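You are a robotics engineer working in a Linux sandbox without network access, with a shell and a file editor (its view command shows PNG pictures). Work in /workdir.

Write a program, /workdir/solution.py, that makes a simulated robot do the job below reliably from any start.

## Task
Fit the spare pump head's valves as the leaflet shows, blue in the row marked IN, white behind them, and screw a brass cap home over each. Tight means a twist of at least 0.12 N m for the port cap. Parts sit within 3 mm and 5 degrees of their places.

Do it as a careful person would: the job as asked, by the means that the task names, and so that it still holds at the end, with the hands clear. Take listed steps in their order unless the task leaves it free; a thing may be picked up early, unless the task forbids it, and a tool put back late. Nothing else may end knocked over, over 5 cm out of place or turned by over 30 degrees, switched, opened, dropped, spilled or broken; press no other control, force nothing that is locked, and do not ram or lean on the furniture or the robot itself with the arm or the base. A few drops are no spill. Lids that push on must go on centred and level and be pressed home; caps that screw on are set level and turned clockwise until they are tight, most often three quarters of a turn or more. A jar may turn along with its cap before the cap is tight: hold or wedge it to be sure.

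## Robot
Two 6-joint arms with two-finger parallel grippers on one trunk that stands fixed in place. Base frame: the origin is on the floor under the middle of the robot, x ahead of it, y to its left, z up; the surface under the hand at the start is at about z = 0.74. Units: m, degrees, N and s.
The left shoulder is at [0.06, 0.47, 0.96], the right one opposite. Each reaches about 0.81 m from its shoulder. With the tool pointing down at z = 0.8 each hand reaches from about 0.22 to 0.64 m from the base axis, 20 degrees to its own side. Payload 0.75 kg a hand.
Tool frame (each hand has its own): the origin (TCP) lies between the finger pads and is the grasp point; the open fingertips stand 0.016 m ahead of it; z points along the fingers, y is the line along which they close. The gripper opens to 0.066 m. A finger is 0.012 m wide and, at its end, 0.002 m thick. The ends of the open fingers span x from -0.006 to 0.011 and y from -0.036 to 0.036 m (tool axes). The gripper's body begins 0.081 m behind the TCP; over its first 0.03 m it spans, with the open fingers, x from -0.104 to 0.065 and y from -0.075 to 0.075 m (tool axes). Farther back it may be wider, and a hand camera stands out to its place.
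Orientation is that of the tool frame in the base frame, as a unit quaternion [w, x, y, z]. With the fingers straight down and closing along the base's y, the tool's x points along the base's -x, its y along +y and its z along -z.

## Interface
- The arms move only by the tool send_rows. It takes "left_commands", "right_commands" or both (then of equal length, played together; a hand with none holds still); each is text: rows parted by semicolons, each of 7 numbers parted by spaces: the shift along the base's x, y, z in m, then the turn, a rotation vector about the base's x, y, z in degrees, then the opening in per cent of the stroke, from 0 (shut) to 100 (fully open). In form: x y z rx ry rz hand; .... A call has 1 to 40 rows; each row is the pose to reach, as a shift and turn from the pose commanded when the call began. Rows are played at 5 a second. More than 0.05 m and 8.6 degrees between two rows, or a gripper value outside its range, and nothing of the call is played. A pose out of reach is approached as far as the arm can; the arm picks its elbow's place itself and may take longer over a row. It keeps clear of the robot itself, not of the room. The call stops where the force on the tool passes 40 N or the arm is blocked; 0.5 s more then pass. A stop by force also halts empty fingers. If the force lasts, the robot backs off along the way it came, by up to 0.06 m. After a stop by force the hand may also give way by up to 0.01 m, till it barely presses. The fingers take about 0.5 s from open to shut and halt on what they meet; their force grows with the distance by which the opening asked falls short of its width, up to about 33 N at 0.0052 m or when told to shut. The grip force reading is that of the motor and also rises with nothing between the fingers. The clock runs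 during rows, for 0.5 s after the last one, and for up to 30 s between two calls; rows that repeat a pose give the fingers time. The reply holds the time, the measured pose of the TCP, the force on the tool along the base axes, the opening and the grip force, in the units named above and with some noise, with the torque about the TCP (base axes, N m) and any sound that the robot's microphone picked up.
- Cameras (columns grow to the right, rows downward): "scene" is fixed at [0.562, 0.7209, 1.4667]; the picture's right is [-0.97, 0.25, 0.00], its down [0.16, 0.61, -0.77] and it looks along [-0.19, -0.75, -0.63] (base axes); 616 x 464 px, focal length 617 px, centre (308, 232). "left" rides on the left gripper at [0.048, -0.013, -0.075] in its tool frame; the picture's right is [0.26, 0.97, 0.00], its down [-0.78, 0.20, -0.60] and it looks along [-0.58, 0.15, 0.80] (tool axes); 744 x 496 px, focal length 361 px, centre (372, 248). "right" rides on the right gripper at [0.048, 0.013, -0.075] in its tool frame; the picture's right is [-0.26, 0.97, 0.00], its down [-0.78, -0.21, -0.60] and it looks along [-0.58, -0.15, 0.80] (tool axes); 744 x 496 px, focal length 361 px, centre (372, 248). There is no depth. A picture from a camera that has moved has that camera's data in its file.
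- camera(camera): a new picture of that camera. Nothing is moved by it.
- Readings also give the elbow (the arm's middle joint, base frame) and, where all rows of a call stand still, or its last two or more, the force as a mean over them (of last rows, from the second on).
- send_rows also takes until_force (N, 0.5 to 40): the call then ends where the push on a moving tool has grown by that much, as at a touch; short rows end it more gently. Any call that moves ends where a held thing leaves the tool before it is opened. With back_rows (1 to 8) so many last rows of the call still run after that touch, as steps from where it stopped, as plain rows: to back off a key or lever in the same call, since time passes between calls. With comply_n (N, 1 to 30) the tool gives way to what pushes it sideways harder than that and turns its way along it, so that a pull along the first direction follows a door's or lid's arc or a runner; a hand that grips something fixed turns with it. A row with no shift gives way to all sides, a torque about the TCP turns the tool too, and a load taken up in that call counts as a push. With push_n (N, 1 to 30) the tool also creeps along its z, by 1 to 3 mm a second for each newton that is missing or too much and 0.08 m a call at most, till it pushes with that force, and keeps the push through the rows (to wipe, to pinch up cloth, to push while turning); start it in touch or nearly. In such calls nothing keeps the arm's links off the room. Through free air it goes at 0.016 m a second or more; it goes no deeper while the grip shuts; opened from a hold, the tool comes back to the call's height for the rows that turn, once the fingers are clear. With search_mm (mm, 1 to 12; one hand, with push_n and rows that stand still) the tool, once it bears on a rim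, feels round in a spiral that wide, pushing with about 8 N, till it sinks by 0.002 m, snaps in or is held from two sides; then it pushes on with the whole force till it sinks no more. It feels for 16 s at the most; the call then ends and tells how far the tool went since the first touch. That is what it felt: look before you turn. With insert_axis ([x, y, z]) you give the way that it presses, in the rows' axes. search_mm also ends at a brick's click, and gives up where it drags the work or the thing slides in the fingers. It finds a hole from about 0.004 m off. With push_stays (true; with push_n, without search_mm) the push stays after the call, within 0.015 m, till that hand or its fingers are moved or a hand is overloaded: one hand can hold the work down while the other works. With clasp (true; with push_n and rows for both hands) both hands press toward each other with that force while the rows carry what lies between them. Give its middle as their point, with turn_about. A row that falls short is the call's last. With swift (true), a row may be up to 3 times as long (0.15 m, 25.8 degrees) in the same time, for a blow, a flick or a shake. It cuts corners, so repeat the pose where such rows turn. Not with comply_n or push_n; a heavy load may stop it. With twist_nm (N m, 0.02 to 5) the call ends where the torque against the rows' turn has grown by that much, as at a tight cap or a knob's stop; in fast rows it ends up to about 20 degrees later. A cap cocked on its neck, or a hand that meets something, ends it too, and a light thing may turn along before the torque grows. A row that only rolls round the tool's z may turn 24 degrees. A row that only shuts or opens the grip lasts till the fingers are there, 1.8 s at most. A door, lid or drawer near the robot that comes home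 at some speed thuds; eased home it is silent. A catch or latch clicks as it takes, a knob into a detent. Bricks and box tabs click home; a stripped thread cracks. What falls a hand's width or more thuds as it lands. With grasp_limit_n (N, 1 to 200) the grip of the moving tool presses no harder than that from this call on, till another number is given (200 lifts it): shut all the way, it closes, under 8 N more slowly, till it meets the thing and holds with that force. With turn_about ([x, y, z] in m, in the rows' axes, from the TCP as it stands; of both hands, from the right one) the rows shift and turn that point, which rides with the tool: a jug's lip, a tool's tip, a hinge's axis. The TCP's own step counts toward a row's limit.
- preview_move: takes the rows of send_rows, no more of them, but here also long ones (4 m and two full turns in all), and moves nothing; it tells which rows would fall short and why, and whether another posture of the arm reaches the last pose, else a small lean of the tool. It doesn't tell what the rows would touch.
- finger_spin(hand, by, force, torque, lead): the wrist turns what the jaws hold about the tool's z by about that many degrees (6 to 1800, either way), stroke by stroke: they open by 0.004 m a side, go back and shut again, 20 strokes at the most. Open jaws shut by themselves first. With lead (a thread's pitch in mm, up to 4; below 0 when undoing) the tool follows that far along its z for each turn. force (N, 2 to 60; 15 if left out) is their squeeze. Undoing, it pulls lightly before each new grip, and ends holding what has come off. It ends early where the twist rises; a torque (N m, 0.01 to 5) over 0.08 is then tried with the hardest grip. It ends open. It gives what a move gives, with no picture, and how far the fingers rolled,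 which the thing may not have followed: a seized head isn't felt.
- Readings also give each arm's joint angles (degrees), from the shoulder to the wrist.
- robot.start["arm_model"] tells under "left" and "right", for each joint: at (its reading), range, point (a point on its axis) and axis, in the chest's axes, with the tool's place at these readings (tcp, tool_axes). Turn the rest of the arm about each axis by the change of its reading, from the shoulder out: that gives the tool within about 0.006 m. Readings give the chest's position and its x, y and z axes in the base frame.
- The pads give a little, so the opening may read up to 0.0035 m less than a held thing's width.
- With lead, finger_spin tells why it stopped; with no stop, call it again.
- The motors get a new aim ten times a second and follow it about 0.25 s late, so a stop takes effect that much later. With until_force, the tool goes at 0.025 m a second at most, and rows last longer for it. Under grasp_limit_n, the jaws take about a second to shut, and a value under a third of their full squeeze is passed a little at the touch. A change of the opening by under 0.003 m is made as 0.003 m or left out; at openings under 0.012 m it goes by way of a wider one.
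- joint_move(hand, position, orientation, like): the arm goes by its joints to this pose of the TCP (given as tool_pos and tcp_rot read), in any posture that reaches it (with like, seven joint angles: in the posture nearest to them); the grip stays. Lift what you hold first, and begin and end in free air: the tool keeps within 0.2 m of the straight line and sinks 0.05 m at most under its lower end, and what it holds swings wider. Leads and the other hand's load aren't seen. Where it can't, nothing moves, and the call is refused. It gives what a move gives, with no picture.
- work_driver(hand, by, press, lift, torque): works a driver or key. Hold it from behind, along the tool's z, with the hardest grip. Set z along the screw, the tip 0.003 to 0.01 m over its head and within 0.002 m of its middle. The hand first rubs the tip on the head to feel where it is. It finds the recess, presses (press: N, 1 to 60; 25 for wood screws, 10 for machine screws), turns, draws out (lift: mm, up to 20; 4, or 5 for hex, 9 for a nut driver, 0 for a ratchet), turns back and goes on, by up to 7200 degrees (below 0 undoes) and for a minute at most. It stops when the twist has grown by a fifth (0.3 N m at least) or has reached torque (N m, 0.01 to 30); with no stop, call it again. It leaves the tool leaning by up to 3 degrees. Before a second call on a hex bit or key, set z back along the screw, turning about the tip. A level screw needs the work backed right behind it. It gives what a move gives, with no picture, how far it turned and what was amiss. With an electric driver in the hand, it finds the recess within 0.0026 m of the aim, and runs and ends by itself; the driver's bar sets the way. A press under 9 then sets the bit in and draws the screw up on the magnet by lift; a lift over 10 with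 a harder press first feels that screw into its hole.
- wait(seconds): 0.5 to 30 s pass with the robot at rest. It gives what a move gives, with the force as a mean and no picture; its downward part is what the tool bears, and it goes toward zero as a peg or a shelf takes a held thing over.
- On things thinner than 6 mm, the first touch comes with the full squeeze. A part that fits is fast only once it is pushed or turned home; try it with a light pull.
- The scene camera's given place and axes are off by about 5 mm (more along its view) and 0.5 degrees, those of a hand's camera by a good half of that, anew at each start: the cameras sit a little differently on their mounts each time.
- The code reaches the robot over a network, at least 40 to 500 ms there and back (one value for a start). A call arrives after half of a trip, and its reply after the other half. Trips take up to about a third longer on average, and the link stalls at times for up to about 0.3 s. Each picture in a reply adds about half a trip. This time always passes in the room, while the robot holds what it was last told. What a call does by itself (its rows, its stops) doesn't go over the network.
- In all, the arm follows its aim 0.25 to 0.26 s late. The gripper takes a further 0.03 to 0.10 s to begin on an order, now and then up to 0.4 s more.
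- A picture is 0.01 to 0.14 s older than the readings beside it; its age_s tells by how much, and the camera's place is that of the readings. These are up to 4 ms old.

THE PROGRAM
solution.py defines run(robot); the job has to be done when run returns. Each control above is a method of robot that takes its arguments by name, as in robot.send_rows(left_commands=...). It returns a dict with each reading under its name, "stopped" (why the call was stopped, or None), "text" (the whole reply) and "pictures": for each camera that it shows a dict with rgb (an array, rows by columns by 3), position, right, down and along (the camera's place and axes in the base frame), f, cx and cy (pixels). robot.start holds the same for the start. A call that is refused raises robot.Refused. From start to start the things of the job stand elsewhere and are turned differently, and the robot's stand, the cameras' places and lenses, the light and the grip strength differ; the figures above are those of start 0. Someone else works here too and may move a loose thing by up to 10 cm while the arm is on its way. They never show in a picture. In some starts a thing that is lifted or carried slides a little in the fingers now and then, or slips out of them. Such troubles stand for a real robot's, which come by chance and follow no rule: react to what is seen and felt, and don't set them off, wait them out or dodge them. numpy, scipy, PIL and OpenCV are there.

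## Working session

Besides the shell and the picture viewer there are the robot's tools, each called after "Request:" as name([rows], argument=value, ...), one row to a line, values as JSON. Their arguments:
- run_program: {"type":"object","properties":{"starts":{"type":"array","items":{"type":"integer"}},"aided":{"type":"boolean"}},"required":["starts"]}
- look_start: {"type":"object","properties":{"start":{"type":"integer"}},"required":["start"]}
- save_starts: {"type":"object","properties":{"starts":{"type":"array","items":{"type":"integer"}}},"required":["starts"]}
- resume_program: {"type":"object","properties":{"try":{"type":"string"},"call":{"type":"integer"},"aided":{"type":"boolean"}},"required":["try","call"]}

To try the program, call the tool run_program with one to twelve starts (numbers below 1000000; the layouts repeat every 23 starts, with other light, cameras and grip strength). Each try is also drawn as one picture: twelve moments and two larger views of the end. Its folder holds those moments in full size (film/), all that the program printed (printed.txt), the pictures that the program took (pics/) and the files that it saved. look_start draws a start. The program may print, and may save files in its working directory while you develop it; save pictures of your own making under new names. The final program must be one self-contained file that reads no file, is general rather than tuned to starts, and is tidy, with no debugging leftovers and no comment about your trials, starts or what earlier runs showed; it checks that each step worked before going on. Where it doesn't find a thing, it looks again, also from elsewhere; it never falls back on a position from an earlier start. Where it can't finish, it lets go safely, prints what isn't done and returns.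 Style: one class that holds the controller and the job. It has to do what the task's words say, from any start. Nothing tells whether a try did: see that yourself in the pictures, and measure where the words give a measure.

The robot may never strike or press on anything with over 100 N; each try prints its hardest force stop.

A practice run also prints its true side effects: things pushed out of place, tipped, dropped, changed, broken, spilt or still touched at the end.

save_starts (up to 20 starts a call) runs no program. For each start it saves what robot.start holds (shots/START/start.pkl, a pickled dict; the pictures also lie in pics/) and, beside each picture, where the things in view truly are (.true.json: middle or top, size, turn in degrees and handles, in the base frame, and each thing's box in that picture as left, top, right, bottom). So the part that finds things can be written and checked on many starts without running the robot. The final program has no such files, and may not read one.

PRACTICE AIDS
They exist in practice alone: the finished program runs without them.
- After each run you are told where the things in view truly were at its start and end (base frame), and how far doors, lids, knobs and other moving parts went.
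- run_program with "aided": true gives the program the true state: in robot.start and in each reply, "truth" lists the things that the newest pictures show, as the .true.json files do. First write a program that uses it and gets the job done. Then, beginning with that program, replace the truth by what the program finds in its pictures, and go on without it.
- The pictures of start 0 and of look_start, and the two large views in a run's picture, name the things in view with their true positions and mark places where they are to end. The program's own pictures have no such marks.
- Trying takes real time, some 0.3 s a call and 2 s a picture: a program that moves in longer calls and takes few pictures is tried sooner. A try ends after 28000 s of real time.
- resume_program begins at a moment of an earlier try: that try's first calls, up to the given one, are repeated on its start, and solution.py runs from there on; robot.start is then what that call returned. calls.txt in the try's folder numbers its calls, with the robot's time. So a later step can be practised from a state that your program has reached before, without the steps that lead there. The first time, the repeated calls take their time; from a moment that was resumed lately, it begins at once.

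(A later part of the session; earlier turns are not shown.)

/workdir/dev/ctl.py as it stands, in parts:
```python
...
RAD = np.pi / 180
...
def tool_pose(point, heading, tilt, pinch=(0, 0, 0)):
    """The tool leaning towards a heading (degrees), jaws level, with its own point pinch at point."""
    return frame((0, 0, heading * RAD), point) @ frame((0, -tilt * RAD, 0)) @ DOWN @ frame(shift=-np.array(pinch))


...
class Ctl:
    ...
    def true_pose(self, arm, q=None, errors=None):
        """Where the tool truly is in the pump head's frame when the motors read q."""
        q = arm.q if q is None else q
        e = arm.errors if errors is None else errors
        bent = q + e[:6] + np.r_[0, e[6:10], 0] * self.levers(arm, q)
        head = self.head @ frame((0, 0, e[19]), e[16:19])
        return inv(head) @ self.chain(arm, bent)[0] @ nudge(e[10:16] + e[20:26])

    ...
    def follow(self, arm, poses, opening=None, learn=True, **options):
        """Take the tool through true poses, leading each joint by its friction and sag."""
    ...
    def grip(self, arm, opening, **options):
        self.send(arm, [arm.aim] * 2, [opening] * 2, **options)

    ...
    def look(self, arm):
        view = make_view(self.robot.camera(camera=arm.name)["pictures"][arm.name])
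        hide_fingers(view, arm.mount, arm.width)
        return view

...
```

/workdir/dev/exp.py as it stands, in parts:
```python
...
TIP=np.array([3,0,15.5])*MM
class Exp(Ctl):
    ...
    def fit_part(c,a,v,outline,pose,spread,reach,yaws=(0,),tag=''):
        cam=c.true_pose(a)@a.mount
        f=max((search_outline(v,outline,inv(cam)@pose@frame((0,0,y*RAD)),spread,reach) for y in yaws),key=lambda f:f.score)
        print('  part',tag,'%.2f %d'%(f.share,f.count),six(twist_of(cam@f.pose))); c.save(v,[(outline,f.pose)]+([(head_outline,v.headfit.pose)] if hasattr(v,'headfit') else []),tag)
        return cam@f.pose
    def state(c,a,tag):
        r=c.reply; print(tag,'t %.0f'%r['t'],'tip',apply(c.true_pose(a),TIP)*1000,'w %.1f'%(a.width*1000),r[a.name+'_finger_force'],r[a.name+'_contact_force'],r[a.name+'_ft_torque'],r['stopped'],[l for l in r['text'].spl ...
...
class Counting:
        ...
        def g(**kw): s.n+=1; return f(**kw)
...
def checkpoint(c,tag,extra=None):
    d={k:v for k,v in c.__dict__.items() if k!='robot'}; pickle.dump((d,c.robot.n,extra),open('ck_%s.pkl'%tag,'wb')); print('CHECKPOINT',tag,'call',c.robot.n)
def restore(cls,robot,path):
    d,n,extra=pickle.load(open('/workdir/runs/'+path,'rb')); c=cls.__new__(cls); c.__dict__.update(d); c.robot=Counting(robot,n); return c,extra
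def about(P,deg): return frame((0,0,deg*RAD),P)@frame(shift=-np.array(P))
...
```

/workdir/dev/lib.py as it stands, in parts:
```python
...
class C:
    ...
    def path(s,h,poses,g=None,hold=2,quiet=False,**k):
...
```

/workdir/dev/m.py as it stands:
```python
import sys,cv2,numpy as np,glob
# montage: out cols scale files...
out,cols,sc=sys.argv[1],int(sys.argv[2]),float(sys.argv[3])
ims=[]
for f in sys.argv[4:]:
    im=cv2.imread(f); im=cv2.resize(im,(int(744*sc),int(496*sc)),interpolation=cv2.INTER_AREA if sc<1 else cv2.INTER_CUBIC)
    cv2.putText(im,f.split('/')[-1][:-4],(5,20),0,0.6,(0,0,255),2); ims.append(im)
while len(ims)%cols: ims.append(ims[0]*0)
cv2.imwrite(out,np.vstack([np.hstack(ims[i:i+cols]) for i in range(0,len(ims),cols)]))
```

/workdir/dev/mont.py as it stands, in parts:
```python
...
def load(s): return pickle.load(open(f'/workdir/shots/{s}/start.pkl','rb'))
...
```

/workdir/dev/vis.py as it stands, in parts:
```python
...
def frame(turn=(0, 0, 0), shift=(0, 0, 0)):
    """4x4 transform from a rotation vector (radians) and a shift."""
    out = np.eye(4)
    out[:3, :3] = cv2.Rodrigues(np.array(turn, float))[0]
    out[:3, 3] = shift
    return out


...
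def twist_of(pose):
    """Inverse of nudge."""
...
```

```bash
cd /workdir; for r in runs/013_* runs/014_*; do grep -v settle $r/printed.txt | cut -c1-210 | head -90; tail -1 $r/calls.txt; done
```

```text
Fri Dec 25 09:06:06 2026
  sight  0.68 536 [1.28 -0.37 -4.86 -1.98 4.99 0.46]
  sight  0.67 458 [-0.03 -0.19 -0.10 0.60 1.22 -0.92]
  sight  0.59 342 [0.06 0.02 0.02 0.73 0.60 -0.05]
  part high 0.76 152 [0.05 0.19 -0.00 -151.25 -50.11 -1.48]
shut t 24 tip [-152.22 -50.08 17.94] w 13.5 33.3 [-2.5, 2.2, -0.7] [-0.06, -0.03, 0.0] None []
  part shut 0.70 104 [0.27 0.35 0.00 -152.33 -50.77 -0.17]
z 0.02122532062724307
  sight  0.68 232 [-0.05 0.02 0.02 -0.03 0.11 -0.31]
  part high 0.00 0 [0.00 0.00 0.00 -10.33 -114.66 0.00]
  part at 0.51 146 [-0.01 0.03 120.75 -16.01 -112.70 -0.05]
shut t 56 tip [-12.80 -108.22 25.93] w 0.0 23.2 [-1.2, 0.9, -0.7] [0.03, 0.08, 0.03] None ['stops so far: 6, the hardest at 62 N']
  part shut 0.50 125 [0.11 0.01 121.01 -16.37 -112.49 -0.55]
  sight  0.67 368 [0.00 -0.07 -0.05 -0.18 -0.09 -0.23]
  part over 0.21 122 [-1.99 0.69 119.79 -1.85 -19.74 55.30]
CHECKPOINT over call 52
down 3 t 90 tip [4.84 -21.33 70.43] w 0.0 23.1 [-2.8, 3.8, -0.5] [0.17, 0.05, 0.04] None ['stops so far: 6, the hardest at 62 N']
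   cap [0.39 -0.20 119.91 -1.34 -24.31 44.63]
down -1 t 92 tip [4.85 -16.35 72.61] w 0.0 23.1 [2.9, -2.4, -0.7] [-0.22, -0.05, -0.07] None ['stops so far: 6, the hardest at 62 N']
   cap [0.86 -1.27 120.13 -1.27 -18.91 46.74]
down -5 t 95 tip [4.66 -20.19 63.85] w 0.0 22.6 [-5.4, 7.5, -0.9] [-0.2, -0.04, -0.04] None ['stops so far: 6, the hardest at 62 N']
   cap [0.51 -0.49 120.19 -1.49 -23.08 38.03]
  part down 0.23 112 [-1.36 0.53 119.93 -2.66 -22.44 40.21]
stroke 0 t 99 tip [2.71 -23.58 66.38] w 0.0 22.8 [-3.8, 3.9, -1.0] [-0.12, -0.13, 0.08] None ['stops so far: 6, the hardest at 62 N']
   cap [-0.30 -1.33 60.09 -2.48 -19.71 40.48]
back t 103 tip [-1.91 -20.01 63.07] w 35.9 0.1 [4.1, -5.6, 0.5] [0.18, 0.14, 0.08] None ['stops so far: 6, the hardest at 62 N']
  part back 0.26 145 [-0.12 0.19 119.30 -1.16 -27.46 40.67]
shut t 105 tip [-1.91 -20.19 62.97] w 0.0 25.4 [3.0, -3.6, -1.5] [-0.02, 0.0, -0.02] None ['stops so far: 6, the hardest at 62 N']
stroke 1 t 109 tip [5.25 -15.92 66.27] w 0.0 26.0 [7.7, -6.8, -1.1] [0.18, 0.16, -0.11] None ['stops so far: 6, the hardest at 62 N']
   cap [-0.25 -1.43 60.04 -0.17 -20.01 43.81]
back t 113 tip [-0.97 -21.38 63.65] w 35.9 0.0 [-3.5, 3.1, -0.1] [-0.02, 0.0, 0.02] None ['stops so far: 6, the hardest at 62 N']
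  part back 0.26 147 [-0.54 -0.97 122.15 -1.28 -24.23 45.81]
shut t 115 tip [-1.96 -20.91 64.33] w 0.0 25.6 [1.8, -2.0, 0.0] [0.12, 0.16, 0.07] None ['stops so far: 6, the hardest at 62 N']
stroke 2 t 118 tip [1.80 -18.78 67.69] w 0.0 25.6 [8.2, -7.1, -0.4] [0.15, 0.14, -0.12] None ['stops so far: 6, the hardest at 62 N']
   cap [-0.51 -1.35 60.16 -0.29 -20.95 49.11]
back t 123 tip [-0.39 -20.47 70.07] w 35.9 0.0 [2.6, -4.4, 0.0] [0.18, 0.11, 0.05] None ['stops so far: 6, the hardest at 62 N']
  part back 0.24 140 [0.24 0.43 125.17 -1.72 -24.75 48.75]
shut t 125 tip [-0.52 -20.72 70.15] w 0.0 26.2 [-3.8, 3.0, -1.0] [-0.22, -0.07, -0.03] None ['stops so far: 6, the hardest at 62 N']
stroke 3 t 128 tip [3.42 -18.29 75.02] w 0.0 25.9 [6.9, -6.6, 0.5] [0.13, 0.19, -0.06] None ['stops so far: 6, the hardest at 62 N']
   cap [-0.32 -1.42 60.04 -0.17 -19.10 53.52]
back t 133 tip [-1.23 -20.40 74.51] w 35.9 0.1 [0.2, 0.9, -0.4] [-0.02, 0.04, 0.02] None ['stops so far: 6, the hardest at 62 N']
  part back 0.23 146 [-1.41 -0.15 124.24 -0.79 -24.79 50.46]
shut t 135 tip [-1.16 -20.36 74.65] w 0.0 25.6 [1.3, -1.8, -0.7] [-0.05, -0.03, -0.02] None ['stops so far: 6, the hardest at 62 N']
stroke 4 t 139 tip [2.45 -17.81 79.98] w 0.0 25.6 [-0.7, 1.7, -0.1] [-0.07, -0.12, 0.05] None ['stops so far: 6, the hardest at 62 N']
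   cap [-0.25 -1.59 60.40 -0.58 -20.13 55.69]
back t 143 tip [-0.78 -21.17 76.70] w 35.9 0.0 [1.9, -1.9, -0.6] [-0.04, 0.08, -0.01] None ['stops so far: 6, the hardest at 62 N']
  part back 0.20 149 [-0.79 0.47 117.95 0.75 -23.19 58.49]
shut t 145 tip [-0.71 -21.23 76.70] w 0.0 26.6 [1.1, -0.2, -0.1] [-0.09, -0.05, -0.04] None ['stops so far: 6, the hardest at 62 N']
stroke 5 t 150 tip [-0.63 -19.59 81.15] w 0.0 25.9 [-6.8, 6.2, -1.0] [-0.17, -0.14, 0.09] None ['stops so far: 6, the hardest at 62 N']
   cap [-0.37 -1.22 60.32 -1.21 -21.75 62.91]
back t 154 tip [0.05 -21.87 81.50] w 35.9 0.1 [1.7, -4.1, -0.7] [0.24, 0.06, 0.06] None ['stops so far: 6, the hardest at 62 N']
  part back 0.24 139 [1.74 0.12 123.83 -0.65 -25.73 64.27]
shut t 156 tip [-0.23 -22.32 81.58] w 0.0 25.6 [-3.8, 4.9, -1.3] [-0.19, -0.16, -0.05] None ['stops so far: 6, the hardest at 62 N']
stroke 6 t 160 tip [2.86 -19.03 84.98] w 0.0 26.1 [3.8, -3.6, -1.0] [0.04, -0.03, -0.02] None ['stops so far: 6, the hardest at 62 N']
   cap [-0.46 -1.30 60.03 0.09 -20.30 67.60]
back t 164 tip [-0.69 -21.43 85.21] w 35.9 0.0 [4.9, -6.3, -1.3] [0.08, 0.08, 0.02] None ['stops so far: 6, the hardest at 62 N']
  part back 0.23 146 [1.73 1.09 122.01 -0.69 -26.06 66.47]
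shut t 166 tip [-0.39 -21.59 83.77] w 0.0 25.7 [1.6, -2.1, -1.6] [-0.14, -0.17, -0.07] None ['stops so far: 6, the hardest at 62 N']
stroke 7 t 170 tip [3.67 -20.10 87.20] w 0.0 26.1 [-1.6, -0.6, -0.7] [0.09, -0.02, -0.03] None ['stops so far: 6, the hardest at 62 N']
   cap [-0.59 -1.48 60.21 0.10 -22.01 69.80]
back t 174 tip [-1.45 -20.85 89.87] w 35.9 0.1 [0.5, 1.1, 0.2] [0.0, 0.1, 0.03] None ['stops so far: 6, the hardest at 62 N']
  part back 0.23 144 [1.13 0.28 122.92 -1.14 -25.62 68.41]
shut t 176 tip [-1.52 -20.78 90.06] w 0.0 25.6 [-1.8, 1.9, -1.3] [-0.08, -0.08, -0.07] None ['stops so far: 6, the hardest at 62 N']
stroke 8 t 180 tip [2.66 -17.39 94.53] w 0.0 26.0 [5.9, -5.2, 0.3] [0.01, -0.04, 0.01] None ['stops so far: 6, the hardest at 62 N']
   cap [-0.44 -1.57 60.25 -0.77 -20.00 72.76]
back t 184 tip [-0.41 -22.08 90.83] w 35.9 0.0 [-3.1, 3.5, -1.2] [-0.18, -0.13, -0.04] None ['stops so far: 6, the hardest at 62 N']
  part back 0.24 144 [0.99 0.77 122.05 -1.27 -26.30 68.56]
shut t 186 tip [-0.65 -22.05 91.13] w 0.0 26.1 [-1.9, 3.0, -1.6] [-0.14, -0.17, -0.11] None ['stops so far: 6, the hardest at 62 N']
stroke 9 t 190 tip [3.42 -20.59 93.87] w 0.0 25.4 [-5.7, 4.9, -1.9] [-0.16, -0.17, 0.08] None ['stops so far: 6, the hardest at 62 N']
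   cap [-0.51 -1.37 60.18 -0.03 -22.10 71.20]
back t 194 tip [-1.09 -22.13 91.14] w 35.9 0.0 [-3.5, 3.4, -2.0] [-0.17, -0.15, -0.09] None ['stops so far: 6, the hardest at 62 N']
  part back 0.26 144 [0.71 0.24 123.46 -0.65 -26.42 69.20]
shut t 196 tip [-0.28 -22.48 91.23] w 0.0 25.5 [1.4, -1.1, -0.6] [0.13, 0.01, 0.02] None ['stops so far: 6, the hardest at 62 N']
stroke 10 t 200 tip [2.39 -19.29 93.60] w 0.0 26.1 [8.4, -7.0, 0.7] [0.17, 0.13, -0.1] None ['stops so far: 6, the hardest at 62 N']
   cap [-0.44 -1.46 60.54 -0.64 -20.84 71.48]
back t 205 tip [0.06 -22.10 90.15] w 35.9 0.0 [0.2, 0.1, -1.7] [-0.05, -0.03, -0.03] None ['stops so far: 6, the hardest at 62 N']
  part back 0.24 146 [1.02 0.30 123.48 -1.06 -25.96 68.23]
shut t 207 tip [0.06 -22.11 90.34] w 0.0 25.9 [-3.7, 5.2, -1.1] [-0.15, -0.11, -0.13] None ['stops so far: 6, the hardest at 62 N']
stroke 11 t 210 tip [3.17 -21.27 93.62] w 0.0 25.8 [-5.7, 4.8, -1.6] [-0.14, -0.18, 0.06] None ['stops so far: 6, the hardest at 62 N']
   cap [-0.73 -1.27 60.20 -0.18 -22.22 71.42]
back t 215 tip [-1.32 -23.11 90.47] w 35.9 0.0 [1.2, -3.0, -0.6] [0.0, -0.06, -0.03] None ['stops so far: 6, the hardest at 62 N']
  part back 0.23 148 [-0.74 -0.61 117.39 -0.74 -23.92 73.19]
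shut t 217 tip [-1.38 -23.16 90.56] w 0.0 25.8 [1.2, -1.8, -0.1] [-0.12, -0.14, -0.07] None ['stops so far: 6, the hardest at 62 N']
stroke 12 t 221 tip [-0.04 -22.41 92.64] w 0.0 25.7 [-6.9, 5.3, -1.8] [-0.16, -0.12, 0.03] None ['stops so far: 6, the hardest at 62 N']
   cap [-0.72 -1.21 60.38 0.04 -23.35 75.27]
back t 226 tip [-0.67 -22.51 93.54] w 35.9 0.0 [5.2, -5.8, -0.2] [0.09, 0.16, 0.02] None ['stops so far: 6, the hardest at 62 N']
  part back 0.24 147 [0.26 -0.75 120.51 0.61 -23.65 76.07]
shut t 228 tip [-0.89 -22.57 93.62] w 0.0 25.6 [1.3, -0.6, -1.2] [-0.1, -0.11, -0.05] None ['stops so far: 6, the hardest at 62 N']
stroke 13 t 232 tip [-0.23 -21.04 96.72] w 0.0 26.0 [-6.2, 4.6, -0.9] [-0.14, -0.15, 0.07] None ['stops so far: 6, the hardest at 62 N']
   cap [-0.64 -1.28 60.19 -0.00 -22.86 79.17]
137 260.4 s camera
Fri Dec 25 09:06:04 2026
  sight  0.66 526 [-1.47 -1.68 -0.21 -3.43 -3.05 0.11]
  sight  0.64 458 [0.07 -0.14 0.13 -0.08 -0.70 -0.71]
  sight  0.59 342 [0.15 -0.02 0.07 0.35 0.15 0.08]
  part high 0.73 152 [0.15 0.09 0.00 -164.84 -56.58 -0.97]
shut t 25 tip [-164.47 -56.76 17.83] w 13.6 23.2 [4.8, -2.2, -1.3] [-0.02, 0.07, -0.03] None []
  part shut 0.71 102 [0.32 0.16 0.00 -164.38 -57.42 -0.15]
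z 0.023788330588020372
  sight  0.65 386 [-0.02 -0.02 0.03 -0.34 -0.14 -0.39]
  part high 0.72 137 [-0.05 0.07 27.39 28.57 -120.40 -1.13]
  part at 0.74 149 [0.20 -0.11 87.40 28.22 -119.87 -0.29]
shut t 53 tip [29.50 -120.86 14.60] w 21.2 23.4 [0.4, -0.4, 0.0] [-0.04, -0.08, 0.0] None []
  part shut 0.75 99 [0.10 -0.05 87.07 29.42 -120.72 0.12]
  sight  0.59 346 [-0.06 0.02 -0.09 -0.05 -0.33 -0.18]
  part over 0.67 100 [0.02 -0.21 119.75 0.16 -25.61 50.83]
CHECKPOINT over call 37
down 3 t 68 tip [0.46 -25.85 53.97] w 21.2 22.6 [-0.2, 1.1, -1.2] [-0.05, -0.09, -0.02] None []
   cap [-0.36 0.28 119.69 0.21 -25.69 39.19]
down -1 t 70 tip [0.67 -25.53 52.62] w 20.9 22.6 [-2.3, 2.4, -4.1] [0.01, -0.14, -0.04] None []
   cap [-0.14 -0.16 119.51 0.42 -25.26 37.84]
down -5 t 72 tip [0.54 -25.09 52.60] w 20.9 22.8 [0.7, -2.8, -1.1] [0.2, 0.07, 0.0] None []
   cap [-0.10 0.10 119.65 0.26 -24.87 37.81]
  part down 0.75 94 [0.61 -0.22 119.75 0.15 -24.43 37.89]
stroke 0 t 77 tip [-0.57 -25.77 52.29] w 20.9 22.6 [-6.9, 4.7, -0.4] [-0.16, -0.25, 0.09] None []
   cap [0.29 0.02 59.48 -0.53 -25.34 37.51]
back t 82 tip [-0.28 -24.87 52.24] w 36.0 0.1 [5.7, -6.4, 0.2] [0.23, 0.11, 0.07] None []
  part back 0.70 148 [0.63 -0.33 120.13 -0.24 -24.76 37.54]
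shut t 84 tip [-0.11 -24.96 51.96] w 21.2 23.2 [8.1, -10.0, 1.9] [0.23, 0.18, 0.09] None []
stroke 1 t 88 tip [-0.28 -25.21 51.57] w 21.2 23.3 [-3.2, 2.6, 1.2] [-0.15, -0.18, 0.0] None []
   cap [0.16 0.12 59.25 -0.22 -24.98 37.14]
back t 94 tip [-0.72 -25.16 51.82] w 36.0 0.1 [8.5, -8.4, -0.6] [0.18, 0.12, 0.03] None []
  part back 0.73 147 [0.68 -0.12 120.10 0.04 -24.85 37.16]
shut t 96 tip [0.21 -24.95 51.77] w 21.2 22.9 [5.4, -4.7, 0.8] [0.19, 0.19, 0.04] None []
stroke 2 t 101 tip [-0.29 -25.37 51.86] w 21.2 23.2 [-1.7, 0.4, 1.5] [-0.18, -0.14, 0.08] None []
   cap [0.17 0.20 59.43 -0.35 -25.16 37.26]
back t 105 tip [0.74 -25.14 53.31] w 36.0 0.0 [5.9, -7.8, -1.2] [0.2, 0.07, 0.06] None []
  part back 0.71 148 [0.90 -0.23 119.12 -0.12 -24.44 37.11]
shut t 107 tip [0.66 -25.58 52.98] w 20.9 23.3 [-0.9, -0.4, 0.6] [-0.25, -0.15, -0.07] None []
stroke 3 t 111 tip [-0.82 -25.69 52.80] w 20.9 23.2 [-1.7, 0.5, -1.6] [-0.2, -0.26, 0.1] None []
   cap [0.27 0.16 59.39 -0.30 -24.40 36.93]
back t 115 tip [0.32 -24.68 51.05] w 36.0 0.2 [1.1, -0.9, -1.2] [0.18, 0.06, 0.03] None []
  part back 0.72 149 [0.84 -0.53 118.85 0.01 -24.40 36.24]
shut t 117 tip [0.11 -24.48 51.26] w 21.2 23.2 [1.3, -2.4, 1.0] [0.21, 0.09, 0.05] None []
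stroke 4 t 121 tip [0.05 -24.77 51.20] w 21.2 22.7 [2.8, -2.4, -0.2] [0.04, 0.15, -0.09] None []
   cap [-0.05 0.26 59.41 0.02 -24.68 36.18]
back t 125 tip [-0.80 -25.34 51.62] w 36.0 0.1 [4.6, -4.5, -0.6] [0.22, 0.13, 0.08] None []
  part back 0.67 147 [1.16 -0.33 118.85 -0.27 -24.84 36.21]
shut t 127 tip [0.06 -24.81 51.65] w 20.9 23.3 [5.4, -4.8, -0.6] [0.18, 0.13, 0.04] None []
stroke 5 t 132 tip [-0.07 -25.01 51.66] w 20.9 23.1 [2.8, -2.5, 0.5] [-0.02, 0.01, 0.0] None []
   cap [0.14 0.13 59.45 -0.32 -24.72 36.22]
back t 137 tip [0.83 -25.45 50.54] w 36.0 0.1 [7.6, -7.4, -0.4] [0.2, 0.13, 0.08] None []
  part back 0.69 149 [1.01 -0.54 118.70 -0.09 -24.51 36.25]
shut t 139 tip [0.62 -25.67 50.34] w 21.2 23.3 [7.5, -8.8, 2.2] [0.2, 0.2, 0.1] None []
stroke 6 t 143 tip [-0.74 -25.75 50.24] w 21.2 22.5 [-6.0, 2.5, -3.0] [-0.21, -0.26, 0.13] None []
   cap [0.20 -0.01 59.46 -0.11 -24.52 36.15]
back t 149 tip [-0.46 -25.19 50.58] w 36.0 0.0 [5.4, -4.9, -1.0] [0.2, 0.14, 0.08] None []
  part back 0.68 148 [0.71 -0.41 118.93 0.07 -24.89 35.59]
shut t 151 tip [0.20 -25.43 50.86] w 21.2 23.0 [-3.7, 3.8, -0.3] [-0.24, -0.2, -0.13] None []
stroke 7 t 154 tip [-0.30 -25.46 50.55] w 20.9 23.0 [-3.5, 2.8, 0.5] [-0.04, 0.13, -0.14] None []
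   cap [-0.07 0.24 59.20 0.06 -25.13 35.28]
back t 160 tip [0.49 -24.82 50.16] w 36.0 0.0 [2.7, -3.8, -0.5] [0.2, 0.11, 0.1] None []
  part back 0.64 149 [0.21 -0.21 118.32 0.03 -24.90 35.41]
shut t 161 tip [-0.02 -24.89 50.17] w 21.2 22.7 [1.8, -3.4, -0.6] [-0.02, 0.2, 0.01] None []
stroke 8 t 166 tip [-0.27 -24.91 50.31] w 21.2 22.8 [7.9, -7.4, 2.5] [0.12, 0.17, -0.1] None []
   cap [0.13 0.16 59.56 -0.30 -24.95 35.55]
back t 171 tip [0.70 -24.34 49.68] w 36.0 0.1 [6.7, -8.9, -1.0] [0.16, 0.17, 0.09] None []
  part back 0.68 149 [0.66 -0.49 118.55 0.18 -24.75 35.39]
shut t 173 tip [0.06 -24.67 49.63] w 21.2 22.8 [-1.3, 1.6, 0.3] [-0.11, -0.24, -0.03] None []
stroke 9 t 176 tip [0.12 -25.03 49.36] w 21.2 23.1 [0.5, 0.1, 0.2] [-0.03, 0.15, -0.1] None []
   cap [0.01 0.24 59.24 0.07 -25.20 35.12]
back t 181 tip [-0.14 -25.59 50.65] w 36.2 0.1 [2.1, -2.5, -1.4] [0.18, 0.09, 0.08] None []
  part back 0.67 148 [0.35 -0.30 116.85 0.08 -24.66 34.98]
shut t 183 tip [0.51 -25.52 50.64] w 21.2 22.6 [3.9, -5.0, 1.6] [0.21, 0.15, 0.06] None []
stroke 10 t 188 tip [-0.58 -25.64 50.69] w 20.9 22.9 [-0.3, -0.3, 0.1] [0.07, -0.26, 0.1] None []
   cap [0.20 0.21 59.29 -0.12 -24.83 35.02]
back t 192 tip [0.66 -24.92 49.95] w 36.0 0.1 [7.1, -7.3, -1.4] [0.1, 0.12, 0.03] None []
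  part back 0.70 149 [0.44 -0.23 118.15 0.03 -24.78 34.72]
shut t 194 tip [0.28 -25.14 49.85] w 21.2 22.9 [4.9, -6.7, 1.5] [0.24, 0.16, 0.1] None []
stroke 11 t 199 tip [-0.43 -25.22 49.82] w 20.9 23.5 [2.9, -1.8, 0.3] [0.04, 0.24, -0.13] None []
   cap [0.05 0.15 59.43 -0.28 -24.83 34.68]
back t 204 tip [0.77 -24.50 49.67] w 36.0 0.1 [3.9, -5.8, -1.1] [0.16, 0.12, 0.05] None []
  part back 0.70 149 [0.52 -0.30 118.30 -0.17 -24.90 34.33]
shut t 206 tip [0.18 -24.88 49.75] w 21.2 22.6 [-2.8, 3.8, -0.2] [-0.31, -0.21, -0.05] None []
stroke 12 t 209 tip [-0.29 -24.99 49.50] w 20.9 23.1 [5.3, -4.4, -0.4] [0.28, 0.17, -0.1] None []
   cap [0.12 0.11 59.18 -0.52 -24.68 34.08]
back t 215 tip [-0.21 -24.91 50.54] w 36.0 0.2 [2.2, -1.6, -0.6] [0.11, 0.03, 0.04] None []
  part back 0.71 149 [0.70 -0.33 118.57 -0.07 -24.82 34.31]
shut t 216 tip [-0.11 -24.67 50.55] w 20.9 23.1 [4.8, -7.0, 0.7] [0.32, 0.25, 0.12] None []
stroke 13 t 221 tip [-0.05 -24.72 50.57] w 20.9 23.4 [2.5, -2.7, 1.9] [0.08, 0.25, -0.04] None []
   cap [0.13 0.19 59.42 -0.23 -24.83 34.33]
122 251.6 s cameragrep: runs/014_*/printed.txt: No such file or directory
tail: cannot open 'runs/014_*/calls.txt' for reading: No such file or directory
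```

```bash
cd /workdir
sed -n 18,52p runs/013_start0/calls.txt | cut -c1-200; grep -n -A14 "^z 0" runs/013_start0/printed.txt | cut -c1-200; python3 dev/m.py view/a.png 3 0.7 runs/013_start0/o0[345]*.png  runs/013_start2/o0[3567]*.png  runs/013_start2/o08*.png runs/013_start2/o24*png
```

```text
18 32.7 s send_rows
19 38.6 s send_rows
20 39.8 s send_rows
21 40.0 s camera
22 41.5 s send_rows
23 41.7 s camera
24 43.0 s send_rows
25 44.2 s send_rows
26 45.9 s send_rows
27 47.0 s send_rows
28 49.4 s send_rows
29 51.1 s send_rows
30 52.8 s send_rows
31 54.5 s send_rows
32 54.8 s camera
33 56.4 s send_rows
34 56.6 s camera
35 59.2 s send_rows
36 61.6 s send_rows
37 63.3 s send_rows
38 65.0 s send_rows
39 66.7 s send_rows
40 68.5 s send_rows
41 70.2 s send_rows
42 71.9 s send_rows
43 73.6 s send_rows
44 73.8 s camera
45 76.2 s send_rows
46 77.9 s send_rows
47 79.6 s send_rows
48 81.3 s send_rows
49 83.0 s send_rows
50 84.8 s send_rows
51 86.5 s send_rows
52 88.2 s send_rows
10:z 0.02122532062724307
11-  sight  0.68 232 [-0.05 0.02 0.02 -0.03 0.11 -0.31]
12-  part high 0.00 0 [0.00 0.00 0.00 -10.33 -114.66 0.00]
13-  settle 8 [-2.13 5.93 10.54]
14-  part at 0.51 146 [-0.01 0.03 120.75 -16.01 -112.70 -0.05]
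15-shut t 56 tip [-12.80 -108.22 25.93] w 0.0 23.2 [-1.2, 0.9, -0.7] [0.03, 0.08, 0.03] None ['stops so far: 6, the hardest at 62 N']
16-  part shut 0.50 125 [0.11 0.01 121.01 -16.37 -112.49 -0.55]
17-  settle 8 [0.06 4.33 3.45]
18-  sight  0.67 368 [0.00 -0.07 -0.05 -0.18 -0.09 -0.23]
19-  part over 0.21 122 [-1.99 0.69 119.79 -1.85 -19.74 55.30]
20-  settle 8 [-1.25 0.10 0.76]
21-CHECKPOINT over call 52
22-down 3 t 90 tip [4.84 -21.33 70.43] w 0.0 23.1 [-2.8, 3.8, -0.5] [0.17, 0.05, 0.04] None ['stops so far: 6, the hardest at 62 N']
23-   cap [0.39 -0.20 119.91 -1.34 -24.31 44.63]
24-down -1 t 92 tip [4.85 -16.35 72.61] w 0.0 23.1 [2.9, -2.4, -0.7] [-0.22, -0.05, -0.07] None ['stops so far: 6, the hardest at 62 N']
```

View /workdir/view/a.png

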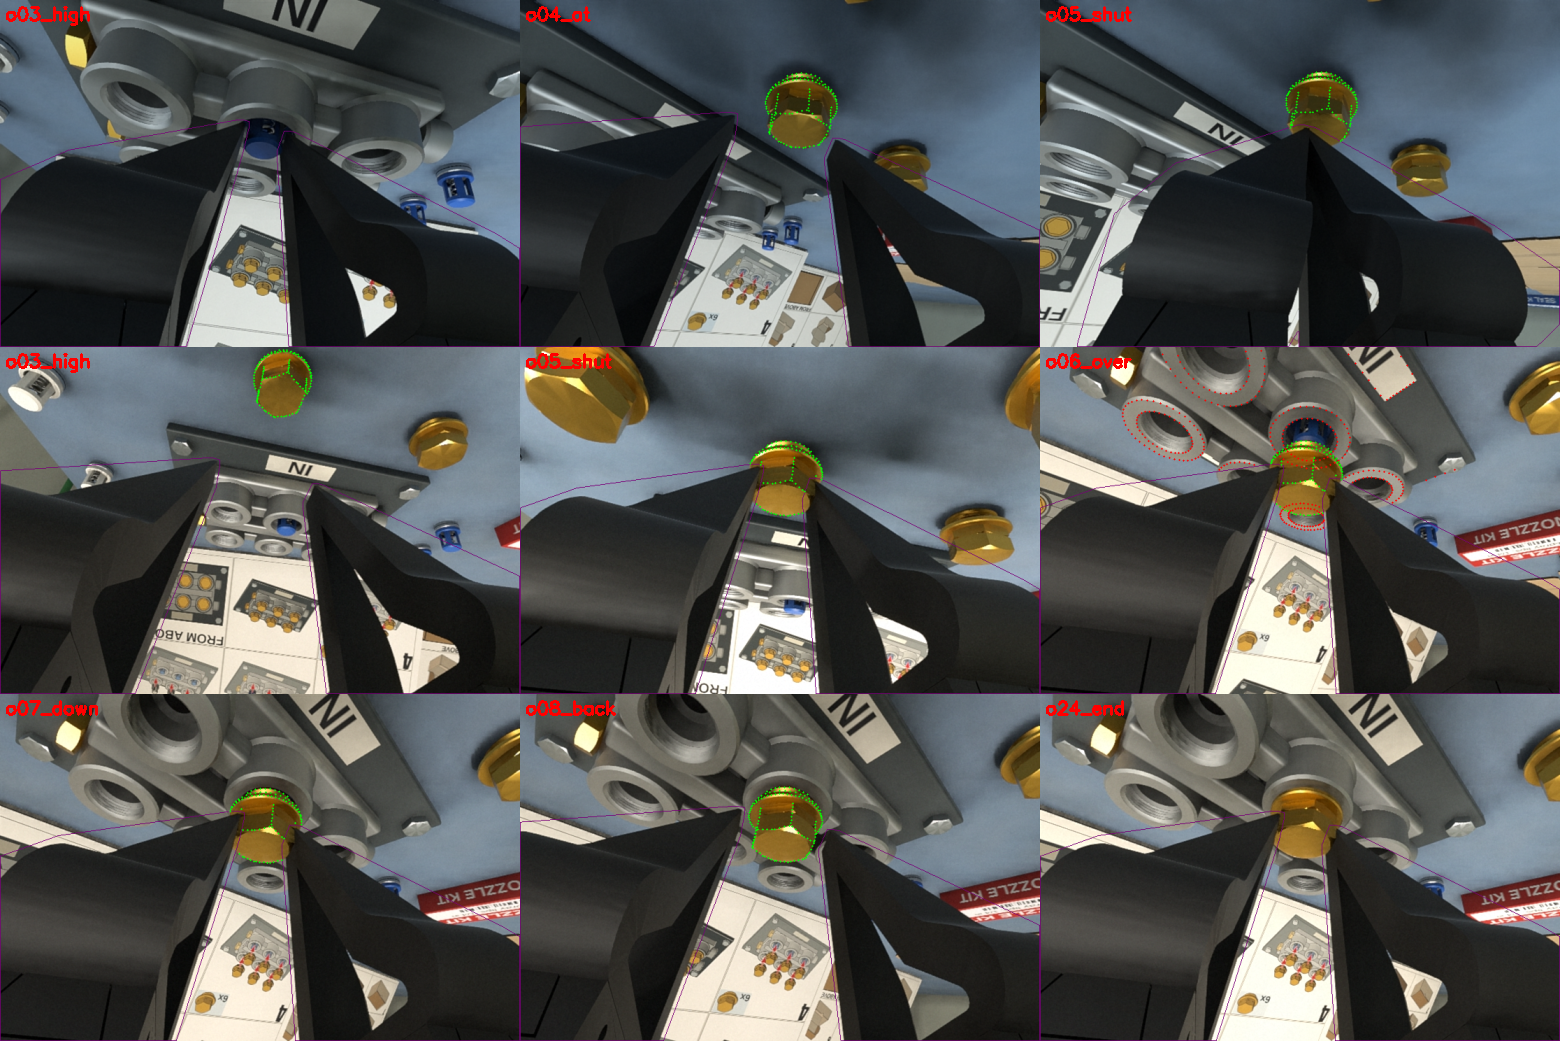

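```bash
cd /workdir
cat > solution.py <<'E'
import sys,time; sys.path.insert(0,'/workdir/dev')
from exp import *
def run(robot):
    c,(held,goal,hd2)=restore(Exp,robot,'013_start2/ck_end.pkl'); a=c.arms['left']; P=PORTS[1]; tilt=25
    for s in range(6):
        z=(c.true_pose(a)@held)[2,3]; g=frame((0,0,(hd2+30)*RAD),[*P[:2],z-.001]); done=False
        for t in range(10,61,10):
            stop=c.follow(a,[about(P,-u)@g@inv(held) for u in (t-5,t)],learn=False)
            x=six(twist_of(c.true_pose(a)@held)); lag=x[2]-(hd2+30-t); r=c.reply
            print(s,t,'lag %.2f z %.1f w %.1f'%(lag,x[5],a.width*1000),r['left_ft_torque'][2],r.get('left_mean torque'),r['left_finger_force'],stop,[l for l in r['text'].split('\n') if not l.startswith(('left','right','chest','t:'))])
            if lag>5 or stop: done=True; break
        T=c.true_pose(a)@held; z=T[2,3]; g=frame((0,0,(hd2+30)*RAD),[*P[:2],z])
        if done: break
        c.grip(a,.036)
        c.follow(a,[about(P,-t)@tool_pose(g[:3,3]+15*up,hd2+30,tilt,TIP) for t in np.arange(60,-.1,-7.5)])
        T=c.fit_part(a,c.look(a),cap_outline,g,[.03,.03,.1,.002,.002,.002],10,tag='back')
        c.grip(a,0); held=inv(c.true_pose(a))@frame((0,0,(hd2+30)*RAD),T[:3,3])
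        checkpoint(c,'s%d'%s,(held,goal,hd2))
    print(c.reply['text'])
    c.fit_part(a,c.look(a),cap_outline,T,[.03,.03,.2,.002,.002,.002],10,tag='tight')
    c.grip(a,.036); c.state(a,'open')
    c.fit_part(a,c.look(a),cap_outline,T,[.03,.03,.2,.002,.002,.002],10,tag='open')
E
```

```text
(no output)
```

Request:
resume_program(try="013_start2", call=121, aided=true)

```text
start 2: the program ran to its end; ended at 367 s after 63 calls; force stops 0; side effects: none; picture: runs/014_start2/film.png
truly, at the start (base frame, m): inlet valve middle [0.578, 0.18, 0.753], turned 4.0 degrees; inlet valve middle [0.611, 0.146, 0.753], turned 8.0 degrees; inlet valve middle [0.656, 0.119, 0.753], turned -67.0 degrees; outlet valve middle [0.324, -0.034, 0.753], turned -53.0 degrees; outlet valve middle [0.386, -0.095, 0.753], turned -105.0 degrees; outlet valve middle [0.442, -0.104, 0.753], turned -91.0 degrees; port cap middle [0.4, 0.172, 0.751], turned -118.0 degrees; port cap middle [0.525, 0.215, 0.751], turned -159.0 degrees; port cap middle [0.478, 0.148, 0.751], turned -135.0 degrees; port cap middle [0.398, 0.087, 0.751], turned -108.0 degrees; port cap middle [0.335, 0.056, 0.751], turned 107.0 degrees; port cap middle [0.257, 0.073, 0.751], turned 134.0 degrees; nozzle kit box middle [0.612, 0.23, 0.75], turned -42.0 degrees; leaflet middle [0.699, -0.107, 0.873], turned -127.0 degrees; brown mailer right inner wall middle [0.63, 0.341, 0.741], turned to -0.0 degrees (shut 90.0, open 0.0); brown mailer right wall top middle [0.654, 0.365, 0.741], turned to -0.0 degrees (shut 90.0, open 0.0)
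truly, at the end (base frame, m): inlet valve middle [0.611, 0.146, 0.753], turned 8.0 degrees; inlet valve middle [0.656, 0.119, 0.753], turned -67.0 degrees; outlet valve middle [0.324, -0.034, 0.753], turned -53.0 degrees; outlet valve middle [0.442, -0.104, 0.753], turned -91.0 degrees; port cap middle [0.4, 0.172, 0.751], turned -118.0 degrees; port cap middle [0.525, 0.215, 0.751], turned -159.0 degrees; port cap middle [0.478, 0.148, 0.751], turned -135.0 degrees; port cap middle [0.486, 0.04, 0.784], turned -90.0 degrees; port cap middle [0.335, 0.056, 0.751], turned 107.0 degrees; port cap middle [0.257, 0.073, 0.751], turned 134.0 degrees; nozzle kit box middle [0.612, 0.23, 0.75], turned -42.0 degrees; tap lever middle [0.465, -0.489, 1.02], turned to -0.0 degrees (shut 0.0, open 90.0); leaflet middle [0.699, -0.107, 0.873], turned -127.0 degrees; brown mailer right lid wing middle [0.809, 0.287, 0.741], turned to 0.0 degrees (shut 90.0, open 0.0)
truly, parts that move: brown mailer right inner wall turns from 90 (shut) to 0 (open) degrees: -0 at the start, -0 to -0 on the way, -0 at the end; brown mailer right wall top turns from 90 (shut) to 0 (open) degrees: -0 at the start, -0 to -0 on the way, -0 at the end; brown mailer right outer wall turns from 90 (shut) to 0 (open) degrees: -0 at the start, -0 to -0 on the way, -0 at the end; brown mailer right back ear turns from 90 (shut) to 0 (open) degrees: 0 at the start, 0 to 0 on the way, 0 at the end; tap lever turns from 0 (shut) to 90 (open) degrees: -0 at the start, -0 to -0 on the way, -0 at the end; brown mailer right lid wing turns from 90 (shut) to 0 (open) degrees: 0 at the start, 0 to 0 on the way, 0 at the end
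4 None []
2 40 lag 0.62 z 33.0 w 24.1 0.04 None 23.0 None []
2 50 lag 0.34 z 33.1 w 24.1 0.06 None 23.2 None []
2 60 lag 0.10 z 33.0 w 23.2 0.04 None 22.8 None []
  part back 0.55 149 [0.29 0.81 110.50 -0.11 -24.78 33.16]
CHECKPOINT s2 call 151
3 10 lag -0.04 z 33.2 w 21.5 -0.12 None 23.1 None []
3 20 lag 1.31 z 32.8 w 21.5 0.38 None 23.0 None []
3 30 lag 1.06 z 32.8 w 23.2 0.22 None 23.4 None []
3 40 lag 0.76 z 33.0 w 24.1 0.21 None 22.6 None []
3 50 lag 0.19 z 33.1 w 24.1 0.0 None 23.0 None []
3 60 lag 0.08 z 33.1 w 23.2 -0.1 None 22.6 None []
  part back 0.66 148 [0.52 -0.24 106.56 -0.14 -24.79 32.75]
CHECKPOINT s3 call 161
4 10 lag -0.29 z 32.6 w 21.5 -0.13 None 22.9 None []
4 20 lag 1.26 z 32.7 w 21.5 0.39 None 22.9 None []
4 30 lag 0.96 z 32.6 w 23.2 0.22 None 23.1 None []
4 40 lag 0.68 z 32.7 w 24.1 0.03 None 22.9 None []
4 50 lag 0.16 z 32.7 w 24.1 -0.03 None 22.8 None []
4 60 lag -0.07 z 32.5 w 22.9 0.01 None 22.8 None []
  part back 0.58 149 [0.55 0.54 109.45 -0.22 -24.77 32.97]
CHECKPOINT s4 call 171
5 10 lag -0.38 z 33.0 w 21.5 -0.13 None 23.1 None []
5 20 lag 1.49 z 33.0 w 21.5 0.39 None 22.8 None []
5 30 lag 0.97 z 32.5 w 23.2 0.2 None 22.9 None []
5 40 lag 0.49 z 32.6 w 24.1 0.15 None 23.1 None []
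5 50 lag 0.25 z 32.5 w 24.1 0.09 None 22.6 None []
5 60 lag -0.41 z 32.6 w 22.9 -0.22 None 23.0 None []
  part back 0.63 148 [0.44 -0.03 108.64 -0.01 -24.55 33.13]
CHECKPOINT s5 call 181
t: 364.1
left_tool_pos: [0.4849, 0.0506, 0.8013]
left_tcp_rot: [0.197, 0.126, 0.972, -0.022]
left_contact_force: [5.6, -6.8, 0.9]
left_mean force: [5.51, -7.48, 0.14]
left_ft_torque: [0.28, 0.2, 0.06]
left_grip_width: 0.0232
left_finger_force: 22.9
left_joint angles: [48.9, 47.8, 0.0, 68.3, -18.0, 46.3, 44.6]
left_elbow: [0.2318, 0.2722, 1.1171]
right_tool_pos: [0.2797, -0.3305, 1.0466]
right_tcp_rot: [-0.006, -0.216, 0.976, -0.001]
right_contact_force: [0.4, 0.4, 0.7]
right_mean force: [-0.01, 0.13, -0.11]
right_ft_torque: [0.02, 0.02, -0.01]
right_grip_width: 0.0661
right_finger_force: 0.0
right_joint angles: [32.4, -18.2, 0.0, 111.5, 0.1, 87.4, 7.4]
right_elbow: [0.0288, -0.49, 1.2639]
left joints allow a turn about the tool's z of: [220.0, -130.0]
chest position: [-0.0, 0.0, 0.9598]
chest axes: [[1.0, 0.0, 0.0001], [0.0, 1.0, 0.0], [-0.0001, 0.0, 1.0]]
  part tight 0.66 108 [0.57 -0.83 104.73 0.08 -24.44 33.15]
open t 366 tip [0.20 -25.23 49.07] w 36.0 0.0 [-0.6, 0.7, 0.1] [-0.08, -0.01, 0.02] None []
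  part open 0.69 148 [0.68 -0.54 104.74 -0.11 -24.37 33.11]
```

```bash
cd /workdir
head -22 runs/014_start2/printed.txt | cut -c1-120; for s in 0 1 2 3 4 5 6 7; do python3 - <<E
import pickle; d=pickle.load(open('/workdir/shots/$s/start.pkl','rb')); print([ (k,v) for k,v in d.items() if 'force' in k][1::2], list(d['pictures']['left'].keys()) if $s==0 else '')
E
done
```

```text
0 10 lag -0.09 z 33.3 w 20.9 -0.05 None 22.8 None []
0 20 lag 0.03 z 33.5 w 20.9 -0.02 None 22.9 None []
0 30 lag 0.10 z 33.5 w 20.9 0.04 None 23.2 None []
0 40 lag -0.07 z 33.3 w 20.9 -0.01 None 22.9 None []
0 50 lag -0.19 z 33.5 w 20.9 0.07 None 22.6 None []
0 60 lag 0.04 z 33.3 w 20.9 -0.04 None 23.4 None []
  part back 0.70 149 [0.68 -0.17 119.24 -0.32 -25.15 33.15]
CHECKPOINT s0 call 131
1 10 lag -0.11 z 33.2 w 20.9 -0.1 None 23.2 None []
1 20 lag -0.11 z 33.2 w 20.9 -0.05 None 22.6 None []
1 30 lag -0.02 z 33.2 w 20.9 -0.04 None 23.1 None []
1 40 lag -0.03 z 33.2 w 20.9 0.04 None 23.1 None []
1 50 lag 0.13 z 33.3 w 20.9 0.11 None 22.5 None []
1 60 lag 0.30 z 33.3 w 20.9 0.05 None 23.4 None []
  part back 0.70 146 [0.72 -0.36 120.36 -0.01 -24.79 33.09]
CHECKPOINT s1 call 141
2 10 lag 0.66 z 33.2 w 21.2 0.09 None 23.3 None []
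2 20 lag 1.59 z 33.1 w 21.7 0.35 None 23.3 None []
2 30 lag 1.07 z 33.0 w 23.2 0.29 None 22.4 None []
2 40 lag 0.62 z 33.0 w 24.1 0.04 None 23.0 None []
2 50 lag 0.34 z 33.1 w 24.1 0.06 None 23.2 None []
2 60 lag 0.10 z 33.0 w 23.2 0.04 None 22.8 None []
[('left_finger_force', 0.1), ('right_finger_force', 0.1)] ['position', 'right', 'down', 'along', 'f', 'cx', 'cy', 'age_s', 'rgb']
[('left_finger_force', 0.0), ('right_finger_force', 0.2)] 
[('left_finger_force', 0.1), ('right_finger_force', 0.0)] 
[('left_finger_force', 0.0), ('right_finger_force', 0.1)] 
[('left_finger_force', 0.0), ('right_finger_force', 0.1)] 
[('left_finger_force', 0.1), ('right_finger_force', 0.0)] 
[('left_finger_force', 0.1), ('right_finger_force', 0.0)] 
[('left_finger_force', 0.1), ('right_finger_force', 0.1)] 
```

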